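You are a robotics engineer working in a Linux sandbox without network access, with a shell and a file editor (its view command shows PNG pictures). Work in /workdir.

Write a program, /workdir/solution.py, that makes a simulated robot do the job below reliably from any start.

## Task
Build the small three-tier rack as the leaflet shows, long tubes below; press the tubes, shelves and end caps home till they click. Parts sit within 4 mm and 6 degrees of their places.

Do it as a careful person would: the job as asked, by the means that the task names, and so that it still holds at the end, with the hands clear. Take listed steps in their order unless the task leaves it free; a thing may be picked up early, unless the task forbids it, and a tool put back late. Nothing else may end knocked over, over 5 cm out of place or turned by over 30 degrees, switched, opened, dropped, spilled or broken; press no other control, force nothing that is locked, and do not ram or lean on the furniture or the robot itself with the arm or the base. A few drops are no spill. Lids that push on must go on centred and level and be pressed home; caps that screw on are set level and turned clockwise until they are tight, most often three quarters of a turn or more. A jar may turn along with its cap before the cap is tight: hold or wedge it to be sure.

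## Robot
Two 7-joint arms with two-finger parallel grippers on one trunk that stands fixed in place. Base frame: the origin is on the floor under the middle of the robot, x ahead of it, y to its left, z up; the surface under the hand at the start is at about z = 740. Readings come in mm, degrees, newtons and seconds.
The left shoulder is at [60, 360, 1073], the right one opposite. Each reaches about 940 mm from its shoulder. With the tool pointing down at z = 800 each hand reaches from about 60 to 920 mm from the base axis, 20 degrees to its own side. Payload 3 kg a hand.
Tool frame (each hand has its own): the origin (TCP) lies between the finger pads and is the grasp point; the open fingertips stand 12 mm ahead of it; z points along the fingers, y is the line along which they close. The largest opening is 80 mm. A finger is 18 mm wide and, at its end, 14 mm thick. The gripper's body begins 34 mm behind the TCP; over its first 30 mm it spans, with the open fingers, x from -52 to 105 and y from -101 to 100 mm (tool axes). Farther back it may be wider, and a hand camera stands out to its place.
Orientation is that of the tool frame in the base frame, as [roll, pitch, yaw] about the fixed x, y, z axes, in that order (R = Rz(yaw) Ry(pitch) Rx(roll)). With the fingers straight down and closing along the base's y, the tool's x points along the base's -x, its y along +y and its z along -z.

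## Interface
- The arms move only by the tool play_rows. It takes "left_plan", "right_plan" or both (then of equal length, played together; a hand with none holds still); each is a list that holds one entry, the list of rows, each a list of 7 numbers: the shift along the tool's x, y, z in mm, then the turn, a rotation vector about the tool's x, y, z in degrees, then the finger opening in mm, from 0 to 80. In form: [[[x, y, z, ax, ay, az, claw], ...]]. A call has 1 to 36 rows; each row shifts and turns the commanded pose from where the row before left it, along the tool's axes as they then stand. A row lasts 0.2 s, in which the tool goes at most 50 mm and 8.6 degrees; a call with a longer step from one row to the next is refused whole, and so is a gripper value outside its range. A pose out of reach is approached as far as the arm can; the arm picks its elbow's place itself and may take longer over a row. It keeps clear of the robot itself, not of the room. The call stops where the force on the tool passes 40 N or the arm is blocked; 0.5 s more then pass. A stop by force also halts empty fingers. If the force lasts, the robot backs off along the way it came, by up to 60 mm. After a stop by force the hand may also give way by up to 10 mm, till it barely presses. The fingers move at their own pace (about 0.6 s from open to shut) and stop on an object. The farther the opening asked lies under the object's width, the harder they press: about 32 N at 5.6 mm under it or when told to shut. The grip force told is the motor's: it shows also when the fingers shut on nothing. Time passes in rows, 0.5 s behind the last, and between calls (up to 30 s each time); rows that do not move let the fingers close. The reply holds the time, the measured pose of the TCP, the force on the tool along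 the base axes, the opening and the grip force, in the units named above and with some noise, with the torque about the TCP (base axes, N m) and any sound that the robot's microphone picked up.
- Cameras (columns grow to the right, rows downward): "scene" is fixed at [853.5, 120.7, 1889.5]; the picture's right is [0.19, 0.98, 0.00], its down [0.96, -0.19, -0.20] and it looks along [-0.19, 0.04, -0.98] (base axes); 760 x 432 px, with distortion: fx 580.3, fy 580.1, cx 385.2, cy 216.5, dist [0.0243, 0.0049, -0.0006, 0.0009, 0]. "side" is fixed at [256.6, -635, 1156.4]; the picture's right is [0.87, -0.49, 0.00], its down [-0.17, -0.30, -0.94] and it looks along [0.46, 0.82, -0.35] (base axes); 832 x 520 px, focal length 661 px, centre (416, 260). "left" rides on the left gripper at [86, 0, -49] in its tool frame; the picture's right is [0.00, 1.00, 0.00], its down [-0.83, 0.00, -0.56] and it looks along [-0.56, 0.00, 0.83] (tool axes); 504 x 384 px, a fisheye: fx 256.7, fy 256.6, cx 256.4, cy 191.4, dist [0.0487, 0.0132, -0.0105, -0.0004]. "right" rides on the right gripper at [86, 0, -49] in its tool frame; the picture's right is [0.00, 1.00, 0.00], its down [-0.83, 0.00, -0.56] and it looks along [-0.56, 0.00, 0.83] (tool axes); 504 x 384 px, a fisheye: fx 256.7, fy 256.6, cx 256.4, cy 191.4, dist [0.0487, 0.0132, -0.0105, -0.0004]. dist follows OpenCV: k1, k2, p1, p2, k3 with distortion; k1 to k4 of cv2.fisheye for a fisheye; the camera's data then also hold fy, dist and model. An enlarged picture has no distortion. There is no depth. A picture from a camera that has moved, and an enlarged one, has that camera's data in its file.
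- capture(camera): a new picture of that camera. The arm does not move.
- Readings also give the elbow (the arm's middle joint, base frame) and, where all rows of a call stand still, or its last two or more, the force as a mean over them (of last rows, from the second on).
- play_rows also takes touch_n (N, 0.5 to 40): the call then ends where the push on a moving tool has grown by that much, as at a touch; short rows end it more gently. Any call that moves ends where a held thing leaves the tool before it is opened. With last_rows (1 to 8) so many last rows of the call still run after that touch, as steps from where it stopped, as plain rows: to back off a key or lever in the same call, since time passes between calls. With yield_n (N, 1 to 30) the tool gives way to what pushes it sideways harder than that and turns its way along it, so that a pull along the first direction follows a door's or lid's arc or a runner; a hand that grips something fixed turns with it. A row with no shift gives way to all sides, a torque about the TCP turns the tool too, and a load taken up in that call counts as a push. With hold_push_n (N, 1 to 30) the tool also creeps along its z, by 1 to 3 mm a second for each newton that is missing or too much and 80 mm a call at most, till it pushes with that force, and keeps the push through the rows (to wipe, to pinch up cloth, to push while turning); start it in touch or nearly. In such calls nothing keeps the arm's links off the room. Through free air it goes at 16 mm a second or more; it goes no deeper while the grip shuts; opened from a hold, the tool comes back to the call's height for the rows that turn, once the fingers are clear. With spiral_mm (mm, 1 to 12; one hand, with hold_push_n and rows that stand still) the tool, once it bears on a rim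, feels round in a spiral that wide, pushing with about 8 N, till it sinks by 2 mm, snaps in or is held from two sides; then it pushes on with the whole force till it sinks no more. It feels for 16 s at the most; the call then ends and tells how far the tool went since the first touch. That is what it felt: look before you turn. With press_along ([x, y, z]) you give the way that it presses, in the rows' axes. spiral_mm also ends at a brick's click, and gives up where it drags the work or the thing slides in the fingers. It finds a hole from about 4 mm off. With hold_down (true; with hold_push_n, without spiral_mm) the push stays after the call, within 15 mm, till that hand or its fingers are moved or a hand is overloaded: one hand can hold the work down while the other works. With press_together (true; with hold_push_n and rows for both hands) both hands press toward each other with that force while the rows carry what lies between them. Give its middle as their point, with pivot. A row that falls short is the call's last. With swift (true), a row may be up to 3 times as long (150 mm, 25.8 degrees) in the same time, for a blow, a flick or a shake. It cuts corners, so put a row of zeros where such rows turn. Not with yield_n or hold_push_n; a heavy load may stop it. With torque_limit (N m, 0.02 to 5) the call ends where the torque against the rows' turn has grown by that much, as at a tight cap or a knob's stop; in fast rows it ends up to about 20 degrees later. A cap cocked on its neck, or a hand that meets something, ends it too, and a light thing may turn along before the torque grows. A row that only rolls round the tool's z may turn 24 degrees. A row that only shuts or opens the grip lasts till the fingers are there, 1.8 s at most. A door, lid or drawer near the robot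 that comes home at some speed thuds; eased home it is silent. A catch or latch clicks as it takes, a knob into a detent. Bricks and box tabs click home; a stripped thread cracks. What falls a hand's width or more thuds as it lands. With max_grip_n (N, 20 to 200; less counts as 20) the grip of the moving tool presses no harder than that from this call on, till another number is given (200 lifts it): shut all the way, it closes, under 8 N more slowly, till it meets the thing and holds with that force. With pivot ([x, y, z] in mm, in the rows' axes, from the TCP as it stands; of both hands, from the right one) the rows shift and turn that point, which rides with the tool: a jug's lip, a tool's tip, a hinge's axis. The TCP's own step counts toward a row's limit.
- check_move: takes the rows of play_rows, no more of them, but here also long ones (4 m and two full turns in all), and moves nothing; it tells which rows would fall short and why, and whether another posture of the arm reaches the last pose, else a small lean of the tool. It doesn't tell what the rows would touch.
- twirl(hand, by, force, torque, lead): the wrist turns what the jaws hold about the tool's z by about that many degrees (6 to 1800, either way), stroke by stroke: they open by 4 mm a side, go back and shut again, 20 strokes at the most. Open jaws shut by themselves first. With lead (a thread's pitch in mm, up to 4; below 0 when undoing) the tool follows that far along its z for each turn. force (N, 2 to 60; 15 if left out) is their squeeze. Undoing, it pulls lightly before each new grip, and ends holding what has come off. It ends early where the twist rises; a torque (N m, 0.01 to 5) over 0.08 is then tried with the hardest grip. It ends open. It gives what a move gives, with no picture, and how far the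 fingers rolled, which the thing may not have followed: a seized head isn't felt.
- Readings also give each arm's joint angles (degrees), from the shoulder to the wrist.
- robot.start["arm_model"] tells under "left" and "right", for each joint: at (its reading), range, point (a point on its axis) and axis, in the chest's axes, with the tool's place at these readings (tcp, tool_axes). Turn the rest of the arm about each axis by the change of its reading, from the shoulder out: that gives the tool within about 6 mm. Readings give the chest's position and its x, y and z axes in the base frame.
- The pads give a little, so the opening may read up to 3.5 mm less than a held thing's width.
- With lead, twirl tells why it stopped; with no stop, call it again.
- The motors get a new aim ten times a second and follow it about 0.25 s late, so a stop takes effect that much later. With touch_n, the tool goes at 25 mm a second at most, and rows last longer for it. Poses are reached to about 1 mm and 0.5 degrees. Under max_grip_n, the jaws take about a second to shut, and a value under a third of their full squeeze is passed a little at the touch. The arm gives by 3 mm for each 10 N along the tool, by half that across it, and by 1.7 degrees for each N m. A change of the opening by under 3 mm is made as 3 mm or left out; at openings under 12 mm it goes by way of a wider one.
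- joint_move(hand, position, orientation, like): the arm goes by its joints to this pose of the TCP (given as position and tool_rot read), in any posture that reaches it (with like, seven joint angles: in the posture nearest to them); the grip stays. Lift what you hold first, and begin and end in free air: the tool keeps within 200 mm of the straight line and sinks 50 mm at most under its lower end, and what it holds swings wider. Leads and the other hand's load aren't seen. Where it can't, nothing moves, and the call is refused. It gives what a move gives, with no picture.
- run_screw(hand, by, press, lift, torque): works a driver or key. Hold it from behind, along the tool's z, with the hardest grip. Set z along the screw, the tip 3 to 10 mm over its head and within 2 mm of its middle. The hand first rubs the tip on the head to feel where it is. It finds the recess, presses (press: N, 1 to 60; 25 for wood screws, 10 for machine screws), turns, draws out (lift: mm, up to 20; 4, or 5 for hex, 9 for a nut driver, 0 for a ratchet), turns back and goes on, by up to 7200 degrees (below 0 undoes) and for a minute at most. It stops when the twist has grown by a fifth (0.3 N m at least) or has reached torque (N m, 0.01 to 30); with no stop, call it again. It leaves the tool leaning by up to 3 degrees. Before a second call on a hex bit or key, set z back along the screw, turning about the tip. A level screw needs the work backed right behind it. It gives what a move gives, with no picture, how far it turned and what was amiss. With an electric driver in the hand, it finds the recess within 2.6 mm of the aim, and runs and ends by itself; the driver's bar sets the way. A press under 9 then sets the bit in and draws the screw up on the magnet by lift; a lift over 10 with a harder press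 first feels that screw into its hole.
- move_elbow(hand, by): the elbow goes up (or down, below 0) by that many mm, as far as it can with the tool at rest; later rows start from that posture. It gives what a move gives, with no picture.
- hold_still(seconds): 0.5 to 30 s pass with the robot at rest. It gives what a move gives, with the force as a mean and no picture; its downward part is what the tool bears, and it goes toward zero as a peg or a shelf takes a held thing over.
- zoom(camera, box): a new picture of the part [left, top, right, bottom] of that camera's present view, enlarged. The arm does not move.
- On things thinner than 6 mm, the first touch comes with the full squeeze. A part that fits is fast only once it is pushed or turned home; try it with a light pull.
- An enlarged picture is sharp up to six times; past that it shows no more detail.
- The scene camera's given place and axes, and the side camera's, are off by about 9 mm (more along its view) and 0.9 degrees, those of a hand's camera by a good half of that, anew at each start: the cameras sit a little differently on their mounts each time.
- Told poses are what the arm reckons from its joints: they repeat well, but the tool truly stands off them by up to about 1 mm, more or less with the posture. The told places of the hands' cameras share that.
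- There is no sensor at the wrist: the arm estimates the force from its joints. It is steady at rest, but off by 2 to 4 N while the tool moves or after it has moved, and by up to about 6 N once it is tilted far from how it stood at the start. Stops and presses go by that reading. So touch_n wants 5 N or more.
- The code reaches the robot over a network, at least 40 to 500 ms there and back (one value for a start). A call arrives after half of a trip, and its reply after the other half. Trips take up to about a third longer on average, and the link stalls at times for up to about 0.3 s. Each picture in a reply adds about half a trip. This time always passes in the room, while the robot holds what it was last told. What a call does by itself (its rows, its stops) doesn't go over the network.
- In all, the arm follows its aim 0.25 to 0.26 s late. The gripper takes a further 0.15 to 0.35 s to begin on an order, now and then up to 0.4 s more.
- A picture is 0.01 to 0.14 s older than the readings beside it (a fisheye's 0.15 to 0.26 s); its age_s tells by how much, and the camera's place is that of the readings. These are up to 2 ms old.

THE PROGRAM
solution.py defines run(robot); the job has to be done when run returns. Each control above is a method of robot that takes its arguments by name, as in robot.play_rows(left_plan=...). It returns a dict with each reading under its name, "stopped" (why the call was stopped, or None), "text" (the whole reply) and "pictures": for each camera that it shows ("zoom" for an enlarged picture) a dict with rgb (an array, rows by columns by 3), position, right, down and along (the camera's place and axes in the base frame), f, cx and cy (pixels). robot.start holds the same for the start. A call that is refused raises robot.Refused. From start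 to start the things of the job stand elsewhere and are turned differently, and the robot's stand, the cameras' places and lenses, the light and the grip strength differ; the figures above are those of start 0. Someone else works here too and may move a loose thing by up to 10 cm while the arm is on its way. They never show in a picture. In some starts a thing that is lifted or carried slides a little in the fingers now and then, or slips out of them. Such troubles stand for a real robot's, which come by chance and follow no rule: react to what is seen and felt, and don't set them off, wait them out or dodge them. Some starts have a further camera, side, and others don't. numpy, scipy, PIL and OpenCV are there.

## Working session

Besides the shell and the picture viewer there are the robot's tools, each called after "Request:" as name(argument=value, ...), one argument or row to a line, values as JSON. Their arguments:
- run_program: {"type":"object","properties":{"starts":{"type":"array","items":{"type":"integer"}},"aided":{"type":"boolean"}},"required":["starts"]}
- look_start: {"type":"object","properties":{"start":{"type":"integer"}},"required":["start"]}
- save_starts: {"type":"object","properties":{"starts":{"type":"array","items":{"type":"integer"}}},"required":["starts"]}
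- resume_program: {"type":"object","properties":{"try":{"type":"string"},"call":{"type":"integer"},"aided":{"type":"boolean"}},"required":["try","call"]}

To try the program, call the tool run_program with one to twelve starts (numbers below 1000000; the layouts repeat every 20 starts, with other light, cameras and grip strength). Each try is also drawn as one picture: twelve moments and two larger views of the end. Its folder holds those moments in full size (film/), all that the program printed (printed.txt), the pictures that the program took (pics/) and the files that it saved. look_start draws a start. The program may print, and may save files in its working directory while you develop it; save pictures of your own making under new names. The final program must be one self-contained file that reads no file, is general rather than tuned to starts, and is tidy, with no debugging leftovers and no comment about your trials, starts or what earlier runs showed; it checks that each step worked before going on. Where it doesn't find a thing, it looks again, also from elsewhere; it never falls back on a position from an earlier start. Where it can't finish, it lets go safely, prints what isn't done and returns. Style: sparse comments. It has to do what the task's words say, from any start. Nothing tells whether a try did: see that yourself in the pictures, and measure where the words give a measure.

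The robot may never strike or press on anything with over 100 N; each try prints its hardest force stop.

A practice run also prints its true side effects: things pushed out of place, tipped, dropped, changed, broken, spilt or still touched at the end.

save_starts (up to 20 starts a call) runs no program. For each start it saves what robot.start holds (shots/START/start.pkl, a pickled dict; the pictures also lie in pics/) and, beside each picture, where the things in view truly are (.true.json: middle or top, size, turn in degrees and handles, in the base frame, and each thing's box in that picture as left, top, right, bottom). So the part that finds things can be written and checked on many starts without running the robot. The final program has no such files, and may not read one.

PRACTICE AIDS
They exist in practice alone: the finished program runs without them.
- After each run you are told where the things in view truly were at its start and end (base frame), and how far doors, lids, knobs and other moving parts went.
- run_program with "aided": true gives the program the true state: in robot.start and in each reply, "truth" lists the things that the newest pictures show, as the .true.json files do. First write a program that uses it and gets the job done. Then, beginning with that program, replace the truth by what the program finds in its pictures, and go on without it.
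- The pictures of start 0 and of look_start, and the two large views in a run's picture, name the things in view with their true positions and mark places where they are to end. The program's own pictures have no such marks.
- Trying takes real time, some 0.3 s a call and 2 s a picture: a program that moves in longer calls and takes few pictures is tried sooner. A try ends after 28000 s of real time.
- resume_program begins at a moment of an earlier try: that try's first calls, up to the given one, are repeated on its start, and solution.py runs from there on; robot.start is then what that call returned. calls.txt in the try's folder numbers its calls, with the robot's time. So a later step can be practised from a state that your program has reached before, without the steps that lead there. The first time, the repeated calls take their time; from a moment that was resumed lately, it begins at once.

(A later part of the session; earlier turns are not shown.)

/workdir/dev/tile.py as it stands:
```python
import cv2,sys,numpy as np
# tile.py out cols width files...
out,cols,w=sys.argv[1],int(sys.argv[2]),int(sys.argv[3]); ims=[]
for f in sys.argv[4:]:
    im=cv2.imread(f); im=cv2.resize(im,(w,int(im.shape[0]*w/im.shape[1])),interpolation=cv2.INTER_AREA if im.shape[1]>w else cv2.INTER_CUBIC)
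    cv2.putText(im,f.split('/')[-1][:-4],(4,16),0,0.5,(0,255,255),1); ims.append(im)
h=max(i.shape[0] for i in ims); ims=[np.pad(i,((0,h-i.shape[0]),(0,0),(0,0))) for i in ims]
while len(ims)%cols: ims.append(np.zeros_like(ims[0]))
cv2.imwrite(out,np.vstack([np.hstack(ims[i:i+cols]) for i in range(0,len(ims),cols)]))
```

```bash
cd /workdir && cat runs/027_start56/log.txt | grep -vE 'pic o|large|panel \[|\] cap \[|tubes|mount|straight| \.\. ' | cut -c1-170 | tail -150
```

```text
[336|244] PICK long tube right [ 668.27 -229.89] 0.12 50.38 0.0
[341|247] seen long tube 0.56 [ 669.79 -228.75  745.04] 90.38 [1.51 1.14 0.05]
[351|254] held long tube 0.69 [-0.28 -0.22 -0.18 -0.13  0.59  0.  ]
[351|255] rack 0.88 [505.49  43.52 740.28] 59.16 [-0.23 -0.14  0.28]
[351|255] align [0.25 0.57 0.52] [ -0.78   0.79 -22.88]
[355|257] short -0.02 [2.3 0.9 2.4] [-0.29  0.32  0.13]
[357|258] press True 0.28 [1.4 1.2 2.4]
[360|260] DONE long tube 15
[360|260] PICK long tube right [ 668.59 -277.89] 0.0 10.38 0.0
[364|262] seen long tube 0.66 [ 670.38 -276.96  744.95] 90.38 [ 1.78  0.94 -0.04]
[376|271] held long tube 0.82 [ 0.08 -0.12 -0.75  0.15  0.53 -0.  ]
[376|271] rack 0.9 [506.61  43.41 740.03] 59.24 [ 1.13 -0.11  0.03]
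[376|271] align [ 0.5   0.24 -0.06] [  2.31   1.03 -23.75]
[379|273] short 0.45 [2.3 0.3 1.9] [-0.03  0.23  0.  ]
[382|275] press True 0.65 [2.6 1.1 2. ]
[384|276] DONE long tube 14
[384|276] PICK side panel right [ 461.27 -239.7 ] 2.88 14.9 0.0
[388|279] seen side panel 0.78 [ 461.1  -240.04  740.05] 104.68 [-0.17 -0.34  0.05]
[398|286] held side panel 0.64 [ 0.01  0.35 -0.24 -0.19 -0.15  0.15]
[398|286] rack 0.77 [508.07  44.37 740.2 ] 59.4 [1.46 0.96 0.2 ]
[398|286] align [-0.35 -0.29 -0.07] [   1.27    0.94 -120.44]
[406|292] short 0.04 [2.3 0.3 1.7] [-0.05  0.29 -0.06]
[409|294] DONE side panel 13
[409|294] PICK side panel left [779.33 480.1 ] 3.02 90.24 0.0
[419|299] seen side panel 0.73 [779.42 479.78 739.85] 179.89 [ 0.09 -0.32 -0.15]
[432|308] held side panel 0.74 [ 0.37 -0.22  0.3   0.72  0.   -0.03]
[432|308] rack 0.85 [506.58  44.32 739.96] 59.59 [-1.48 -0.05 -0.04]
[432|308] align [ 0.11  0.72 -0.47] [  -1.12    1.52 -119.71]
[440|314] short -0.19 [-0.9 -0.5  0.4] [ 0.09 -0.16  0.25]
[444|316] DONE side panel 12
[444|316] PICK blue shelf left [633.63 423.43] 0.22 5.24 0.0
[448|319] seen blue shelf 0.12 [639.47 431.22 740.02] 98.85 [ 5.84  7.79 -0.07]
[448|319] TROUBLE the blue shelf isn't where it was
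[484|341] rack 0.71 [506.16  43.99 739.99] 59.41 [-0.43 -0.33 -0.01]
[484|348] WORLD o043 [('red s', 461, 429), ('blue ', 720, 459), ('tube ', 644, -206), ('short', 620, -230), ('short', 620, -278), ('short', 620, -182), ('short', 620, -13
[484|348] PICK blue shelf left [720.25 458.84] 0.21 -5.07 0.0
[500|355] seen blue shelf 0.91 [720.27 459.62 740.23] 85.04 [0.02 0.78 0.16]
[515|366] held blue shelf 0.85 [ 0.06 -0.46  0.22  0.26 -0.04 -0.31]
[515|366] rack 0.86 [506.63  44.34 739.99] 59.72 [ 0.47  0.35 -0.01]
[515|366] align [-0.14  0.16 -0.07] [  1.9    1.47 -21.85]
[518|369] short 0.25 [-1.   0.8  0.1] [-0.08 -0.09  0.2 ]
[518|370] held blue shelf 0.83 [ 0.01 -0.03 -0.04  0.03 -0.   -0.03]
[518|370] level 0.3 1.74
[529|378] pressed True 0.4 [-0.1  1.6  0.6]
[530|379] DONE blue shelf 11
[530|380] PICK short tube right [ 619.55 -134.07] 0.52 50.35 0.0
[539|384] seen short tube 0.58 [ 620.29 -133.39  745.02] 90.35 [0.74 0.68 0.03]
[549|392] held short tube 0.64 [-0.13 -0.28 -0.38 -0.05  0.4   0.  ]
[549|392] rack 0.74 [508.32  44.57 875.34] 59.26 [1.69 0.23 0.34]
[549|392] align [0.65 0.23 0.49] [  2.86  -0.16 -23.07]
[552|395] short 0.37 [2.3 0.6 2.4] [-0.13  0.38  0.1 ]
[555|400] press True 0.87 [2.5 1.9 1.9]
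[557|402] DONE short tube 10
[557|403] PICK short tube right [ 619.85 -182.07] 2.13 50.35 0.0
[563|407] seen short tube 0.78 [ 620.75 -181.45  745.01] 90.35 [0.9  0.61 0.02]
[576|416] held short tube 0.73 [-0.3  -0.33 -0.16  0.22  0.55 -0.  ]
[576|416] rack 0.81 [508.65  44.55 875.29] 59.17 [ 0.33 -0.02  0.29]
[576|416] align [0.31 0.72 0.28] [  0.3    0.73 -23.07]
[579|419] short 0.47 [3.  1.4 2.8] [-0.19  0.39 -0.04]
[581|423] press True 0.17 [ 1.6 -1.  20.8]
[584|425] DONE short tube 9
[584|426] PICK short tube right [ 620.14 -230.07] 0.12 50.35 0.0
[589|429] seen short tube 0.75 [ 622.05 -229.32  745.05] 90.35 [1.91 0.75 0.05]
[599|436] held short tube 0.84 [-0.12 -0.44  0.29  0.02  0.76 -0.  ]
[599|436] rack 0.76 [509.84  45.95 875.31] 58.95 [1.2  1.4  0.31]
[599|436] align [0.4  0.66 0.2 ] [  0.62   2.36 -23.02]
[602|439] short 0.12 [2.8 0.7 2.9] [-0.09  0.42 -0.02]
[605|442] press True 0.12 [1.9 0.1 2.6]
[607|444] DONE short tube 8
[607|444] PICK short tube right [ 620.44 -278.07] 0.0 10.35 0.0
[612|447] seen short tube 0.68 [ 623.12 -278.    745.01] 90.35 [2.68 0.07 0.01]
[623|456] held short tube 0.75 [-1.01 -0.34  0.23  0.22  0.16  0.  ]
[623|456] rack 0.83 [510.2   46.08 875.27] 58.91 [0.36 0.13 0.27]
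[623|456] align [-0.01  0.42  0.04] [ -1.15  -0.07 -22.88]
[626|459] short 0.08 [2.9 1.7 3.2] [-0.39  0.53  0.09]
[629|463] press True 0.08 [2.5 1.7 4.2]
[631|465] DONE short tube 7
[631|465] PICK side panel right [ 509.43 -328.68] 1.57 16.44 0.0
[636|468] seen side panel 0.74 [ 510.29 -327.38  740.14] 106.49 [0.86 1.3  0.17]
[647|477] held side panel 0.71 [-0.1  -0.02 -0.1   0.16  0.1   0.05]
[647|477] rack 0.74 [509.59  45.84 875.26] 59.03 [-0.61 -0.24  0.26]
[647|477] align [ 0.4  -0.04 -0.29] [ -0.34   0.25 -84.87]
[654|483] short -0.83 [2.9 0.8 2.5] [-0.08  0.64 -0.05]
[658|485] DONE side panel 6
[658|485] PICK side panel right [ 813.88 -278.99] 3.61 86.62 0.0
[663|489] seen side panel 0.74 [ 814.59 -277.16  740.1 ] 176.38 [0.7  1.83 0.16]
[675|498] held side panel 0.72 [-0.41  0.1   0.16  0.18  0.07  0.15]
[675|498] rack 0.8 [508.85  46.09 875.09] 59.12 [-0.75  0.25  0.09]
[675|498] align [ 0.37  0.08 -0.39] [ -1.25  -0.11 -84.88]
[682|508] short -1.42 [3.6 0.8 3.4] [-0.27  0.46 -0.21]
[686|510] DONE side panel 5
[686|510] PICK red shelf left [461.47 428.83] 0.2 -8.45 0.0
[699|516] seen red shelf 0.89 [461.47 429.12 740.31] 81.61 [0.   0.29 0.24]
[712|527] held red shelf 0.87 [ 0.25 -0.18 -0.06  0.34 -0.15 -0.22]
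[712|528] rack 0.77 [507.95  46.24 874.98] 59.33 [-0.9   0.15 -0.02]
[712|528] align [-0.25  0.25  0.09] [  0.45  -0.19 -23.27]
[716|531] short 0.17 [-1.8  0.8 -1.2] [-0.05 -0.39  0.15]
[716|532] held red shelf 0.83 [-0.3  -0.06  0.06 -0.01  0.02 -0.03]
[716|532] level 0.27 1.8
[726|543] pressed True 0.6 [0.4 1.9 0.7]
[727|544] DONE red shelf 4
[727|545] PICK end cap right [ 740.03 -341.29] 0.49 0.0 0.0
[736|550] seen end cap 0.37 [ 741.7  -340.14  740.08] -0.0 [1.67 1.15 0.08]
[736|550] TROUBLE the end cap isn't where it was
[775|572] rack 0.89 [508.16  45.69 975.25] 59.41 [ 0.21 -0.56  0.25]
[775|575] WORLD o072 [('tube ', 645, -207), ('end c', 740, -341), ('end c', 385, 161), ('end c', 641, 219), ('end c', 621, -361)]
[775|576] PICK end cap right [ 740.05 -341.47] 0.49 0.0 0.0
[784|581] seen end cap 0.37 [ 741.58 -340.28  740.07] -0.0 [1.54 1.19 0.07]
[784|581] TROUBLE the end cap isn't where it was
[823|601] rack 0.89 [508.21  46.18 975.23] 59.39 [0.05 0.49 0.23]
[823|605] WORLD o075 [('tube ', 645, -207), ('end c', 740, -342), ('end c', 385, 161), ('end c', 641, 219), ('end c', 620, -361)]
[823|606] PICK end cap right [ 740.05 -341.53] 0.49 0.0 0.0
[834|610] seen end cap 0.33 [ 742.46 -339.6   740.07] -0.0 [2.4  1.93 0.07]
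[834|610] TROUBLE the end cap isn't where it was
[872|631] rack 0.89 [507.97  45.91 975.15] 59.39 [-0.23 -0.27  0.15]
[872|635] WORLD o078 [('tube ', 645, -207), ('end c', 740, -341), ('end c', 385, 161), ('end c', 641, 219), ('end c', 620, -360)]
[872|636] PICK end cap right [ 740.   -341.46] 0.49 0.0 0.0
[882|640] seen end cap 0.41 [ 741.34 -340.29  740.02] 0.0 [ 1.35  1.17 -0.02]
[894|647] held end cap 0.43 [ 0.5  -0.35 -1.    0.03  0.03  0.  ]
[894|647] rack 0.74 [510.07  46.05 975.62] 59.02 [2.09 0.14 0.62]
[894|647] align [ 0.07 -0.17  0.18] [  1.89   1.08 -31.14]
[897|650] short 0.94 [ 1.1 -0.9  2.4] [ 0.11  0.19 -0.04]
[899|654] press True 1.34 [ 1.3 -0.7  1.3]
[901|655] DONE end cap 3
[901|656] PICK end cap left [384.68 160.99] 0.57 -30.0 0.0
[911|661] seen end cap 0.48 [384.91 161.7  740.04] 0.0 [0.23 0.72 0.03]
[922|668] held end cap 0.43 [ 0.49 -0.33 -0.56  0.1  -0.97  0.  ]
[922|668] rack 0.68 [508.07  46.32 975.29] 59.29 [-2.    0.27  0.29]
[922|668] align [-0.58 -0.79 -0.09] [ -1.96   0.77 -30.38]
[925|671] short 0.48 [-0.5  0.6  1.4] [ 0.   -0.14  0.18]
[927|675] press True 0.78 [-0.5  0.1  0.7]
[929|677] DONE end cap 2
[929|677] PICK end cap right [ 620.28 -360.41] 0.72 50.0 0.0
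[937|681] seen end cap 0.45 [ 621.41 -359.43  739.98] 0.0 [ 1.13  0.98 -0.01]
[948|688] held end cap 0.43 [ 0.93 -0.4  -0.84 -0.05 -0.36 -0.  ]
[948|688] rack 0.71 [510.73  46.68 975.09] 58.99 [2.66 0.36 0.09]
[948|688] align [ 0.3  -0.05  0.51] [  2.05   1.4  -30.64]
[952|691] short 0.74 [1.  0.7 5.4] [-0.27  0.36 -0.04]
[954|695] press True 1.14 [2.5 1.2 2.7]
[956|697] DONE end cap 1
[956|697] TROUBLE no way to take a end cap
[993|719] rack 0.88 [508.96  46.04 975.07] 59.45 [-1.77 -0.64  0.07]
[993|723] WORLD o089 [('tube ', 645, -207), ('end c', 641, 219)]
[993|723] TROUBLE no way to take a end cap
[1037|745] rack 0.89 [509.01  46.09 975.1 ] 59.44 [0.06 0.05 0.1 ]
[1037|749] WORLD o091 [('tube ', 645, -207), ('end c', 641, 219)]
[1037|749] TROUBLE no way to take a end cap
[1082|773] rack 0.82 [509.05  46.09 975.12] 59.49 [0.04 0.   0.12]
[1082|776] WORLD o093 [('tube ', 644, -207), ('end c', 641, 219)]
[1082|776] TROUBLE no way to take a end cap
```

```bash
cd /workdir && ls runs/027_start56 | head -30; ls runs/027_start56/film; ls runs/027_start53 | head -60; cat runs/027_start53/log.txt | grep -vE 'pic o|large|panel \[|\] cap \[|tubes|mount|straight' | cut -c1-190 | tail -50
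```

```text
calls.txt
film
film.png
log.txt
o001_map.png
o002_cal.jpg
o003_cal.jpg
o004_cal.jpg
o005_cal.jpg
o006_cal.jpg
o007_cal.jpg
o008_cal.jpg
o009_cal.jpg
o010_map.png
o011_pick.jpg
o012_held.jpg
o013_pick.jpg
o014_held.jpg
o015_pick.jpg
o016_held.jpg
o017_pick.jpg
o018_held.jpg
o019_pick.jpg
o020_held.jpg
o021_pick.jpg
o022_held.jpg
o023_pick.jpg
o024_held.jpg
o025_rack.jpg
o026_pick.jpg
00_0s.png
01_34s.png
02_79s.png
03_103s.png
04_190s.png
05_264s.png
06_365s.png
07_504s.png
08_697s.png
09_815s.png
10_954s.png
11_1090s.png
calls.txt
film
film.png
log.txt
o001_map.png
o002_cal.jpg
o003_cal.jpg
o004_cal.jpg
o005_cal.jpg
o006_cal.jpg
o007_cal.jpg
o008_cal.jpg
o009_cal.jpg
o010_map.png
o011_pick.jpg
o012_held.jpg
o013_pick.jpg
o014_held.jpg
o015_pick.jpg
o016_held.jpg
o017_pick.jpg
o018_held.jpg
o019_pick.jpg
o020_held.jpg
o021_pick.jpg
o022_rack.jpg
o023_map.png
o024_pick.jpg
o025_rack.jpg
o026_map.png
o027_pick.jpg
o028_held.jpg
o029_pick.jpg
o030_held.jpg
o031_rack.jpg
o032_pick.jpg
o033_held.jpg
o034_rack.jpg
o035_held.jpg
o036_rack.jpg
o037_held.jpg
o038_rack.jpg
o039_held.jpg
o040_rack.jpg
o041_rack.jpg
o042_held.jpg
o043_rack.jpg
o044_held.jpg
o045_rack.jpg
o046_held.jpg
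o047_rack.jpg
o048_rack.jpg
o049_held.jpg
o050_rack.jpg
o051_held.jpg
o052_rack.jpg
o053_held.jpg
o054_rack.jpg
o055_rack.jpg
o056_held.jpg
[439|318] held long tube 0.85 [-0.03  0.04  0.34 -0.08 -0.33 -0.  ]
[439|318] rack 0.83 [473.09 -43.27 739.89] 90.22 [-0.26  0.34 -0.11]
[439|318] align [-0.18 -0.36 -0.14] [ -0.62  -0.98 -22.05]
[442|320]    .. right [419.5  60.3 887.8] [  0.55   0.87 -12.04  -0.     0.1   -0.  ] [ 1.2 -1.5  1.5] 9.2 stopped in row 5 (right hand): the force on the tool changed by as much as was aske
[442|320] short 12.05 [ 1.2 -1.5  1.5] [ 0.09  0.49 -0.11]
[445|323] held long tube 0.85 [ 0.36 -0.1  -0.33  0.    0.35  0.  ]
[445|323] rack 0.81 [473.4  -43.11 739.97] 90.28 [ 0.31  0.16 -0.03]
[445|323] align [ 0.17  0.06 -0.01] [  0.49   1.17 -23.69]
[448|325]    .. right [421.6  61.5 887.8] [ -0.05  -0.   -12.4   -0.    -0.     0.  ] [ 1.6 -1.7  1.8] 9.2 stopped in row 5 (right hand): the force on the tool changed by as much as was aske
[448|325] short 12.39 [ 1.6 -1.7  1.8] [ 0.17  0.34 -0.14]
[451|328] held long tube 0.85 [-0.15 -0.21  0.07 -0.03  0.16  0.  ]
[451|328] rack 0.84 [473.39 -43.3  739.9 ] 90.23 [-0.01 -0.2  -0.1 ]
[451|328] align [-0.19 -0.1   0.05] [ -1.36  -0.77 -22.51]
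[453|330]    .. right [420.2  60.1 887.8] [  0.93  -0.23 -12.29   0.     0.1   -0.  ] [-1.1 -1.5  2.3] 9.2 stopped in row 5 (right hand): the force on the tool changed by as much as was aske
[453|330] short 12.31 [-1.1 -1.5  2.3] [ 0.21 -0.01 -0.01]
[454|331] TROUBLE the long tube won't go onto its seat
[458|335] rack 0.76 [473.34 -43.78 739.99] 90.17 [-0.04 -0.47 -0.01]
[461|338] held long tube 0.8 [ 0.49  0.34  0.36 -0.    1.09 -0.  ]
[461|338] rack 0.81 [473.08 -43.12 739.81] 90.26 [-0.26  0.66 -0.19]
[461|338] align [0.67 0.61 0.21] [  1.87   0.76 -22.87]
[464|340]    .. right [422.4  62.  887.6] [  0.37  -0.08 -11.77  -0.     0.     0.  ] [ 0.7 -2.4  3.9] 9.2 stopped in row 4 (right hand): the force on the tool changed by as much as was aske
[464|340] short 11.77 [ 0.7 -2.4  3.9] [ 0.19  0.29 -0.08]
[467|344] held long tube 0.84 [ 0.25  0.12 -0.49  0.18  0.25  0.  ]
[467|344] rack 0.82 [473.2  -43.04 739.88] 90.24 [ 0.12  0.08 -0.12]
[467|344] align [-0.25  0.26  0.25] [  0.74   1.05 -23.45]
[470|346]    .. right [421.1  61.9 887.8] [ -0.01  -0.14 -12.46   0.     0.2   -0.  ] [-1.7 -1.6  3.1] 9.2 stopped in row 5 (right hand): the force on the tool changed by as much as was aske
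[470|346] short 12.45 [-1.7 -1.6  3.1] [ 0.06  0.12 -0.07]
[473|350] held long tube 0.86 [-0.23 -0.13  0.11 -0.1  -0.25 -0.  ]
[473|350] rack 0.82 [473.4  -43.09 740.04] 90.26 [ 0.2  -0.05  0.04]
[473|350] align [-0.08 -0.47  0.11] [  0.09  -0.5  -22.25]
[476|352]    .. right [421.1  60.3 887.7] [  0.15   0.08 -12.25   0.     0.1    0.  ] [0.1 0.  2.2] 9.2 stopped in row 4 (right hand): the force on the tool changed by as much as was asked; 
[476|352] short 12.25 [0.1 0.  2.2] [-0.1   0.06  0.07]
[477|353] TROUBLE the long tube won't go onto its seat
[480|356] rack 0.76 [473.35 -43.69 740.02] 90.21 [-0.06 -0.6   0.02]
[483|359] held long tube 0.85 [ 0.43 -0.09 -0.25  0.08  0.49  0.  ]
[483|359] rack 0.83 [473.51 -43.15 739.94] 90.28 [ 0.16  0.54 -0.06]
[483|359] align [ 0.2   0.46 -0.01] [  0.59   1.23 -23.1 ]
[486|361]    .. right [422.   62.3 887.5] [  0.2    0.08 -12.3   -0.     0.    -0.  ] [ 0.5 -1.7  1.9] 9.2 stopped in row 5 (right hand): the force on the tool changed by as much as was aske
[486|361] short 12.3 [ 0.5 -1.7  1.9] [ 0.14  0.27 -0.11]
[489|365] held long tube 0.9 [-0.19 -0.07  0.03 -0.05 -0.35 -0.  ]
[489|365] rack 0.83 [473.21 -43.15 740.  ] 90.25 [-0.3  -0.01  0.  ]
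[489|365] align [-0.34 -0.59  0.13] [ -1.06  -1.49 -22.67]
[492|367]    .. right [421.1  60.6 887.7] [ -0.57  -0.26 -12.47   0.    -0.    -0.  ] [ 0.2 -0.8  0.3] 9.2 stopped in row 5 (right hand): the force on the tool changed by as much as was aske
[492|367] short 12.47 [ 0.2 -0.8  0.3] [ 0.12  0.09 -0.15]
[495|370] held long tube 0.87 [ 0.14 -0.1   0.19 -0.03  0.28 -0.  ]
[495|370] rack 0.79 [473.52 -43.12 739.92] 90.25 [ 0.31  0.04 -0.08]
[495|370] align [0.15 0.28 0.13] [  0.99   1.07 -23.07]
[498|372]    .. right [421.2  61.9 887.5] [  0.73   0.23 -12.06   0.     0.    -0.  ] [ 1.5 -1.8  2. ] 9.2 stopped in row 5 (right hand): the force on the tool changed by as much as was aske
[498|372] short 12.07 [ 1.5 -1.8  2. ] [ 0.27  0.4  -0.03]
[499|373] TROUBLE the long tube won't go onto its seat
```

View /workdir/start0/pics/000_scene.png

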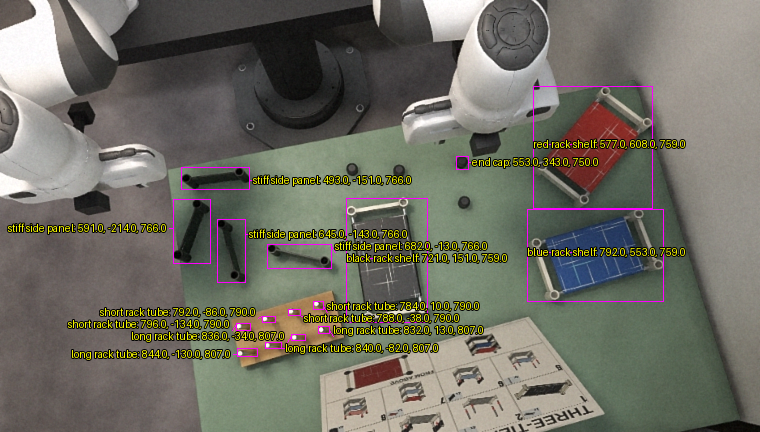

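```bash
cd /workdir && python3 dev/tile.py v/t.png 4 420 runs/027_start53/o030_held.jpg runs/027_start53/o033_held.jpg runs/027_start53/o035_held.jpg runs/027_start53/o042_held.jpg runs/027_start56/o0{33,36,39,46}_*.jpg; ls runs/027_start56 | sed -n 30,100p | tr '\n' ' '
```

```text
o026_pick.jpg o027_held.jpg o028_rack.jpg o029_pick.jpg o030_held.jpg o031_rack.jpg o032_pick.jpg o033_held.jpg o034_rack.jpg o035_pick.jpg o036_held.jpg o037_rack.jpg o038_pick.jpg o039_held.jpg o040_rack.jpg o041_pick.jpg o042_rack.jpg o043_map.png o044_pick.jpg o045_held.jpg o046_rack.jpg o047_held.jpg o048_pick.jpg o049_held.jpg o050_rack.jpg o051_pick.jpg o052_held.jpg o053_rack.jpg o054_pick.jpg o055_held.jpg o056_rack.jpg o057_pick.jpg o058_held.jpg o059_rack.jpg o060_pick.jpg o061_held.jpg o062_rack.jpg o063_pick.jpg o064_held.jpg o065_rack.jpg o066_pick.jpg o067_held.jpg o068_rack.jpg o069_held.jpg o070_pick.jpg o071_rack.jpg o072_map.png o073_pick.jpg o074_rack.jpg o075_map.png o076_pick.jpg o077_rack.jpg o078_map.png o079_pick.jpg o080_held.jpg o081_rack.jpg o082_pick.jpg o083_held.jpg o084_rack.jpg o085_pick.jpg o086_held.jpg o087_rack.jpg o088_rack.jpg o089_map.png o090_rack.jpg o091_map.png o092_rack.jpg o093_map.png pics printed.txt solution.py 
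```

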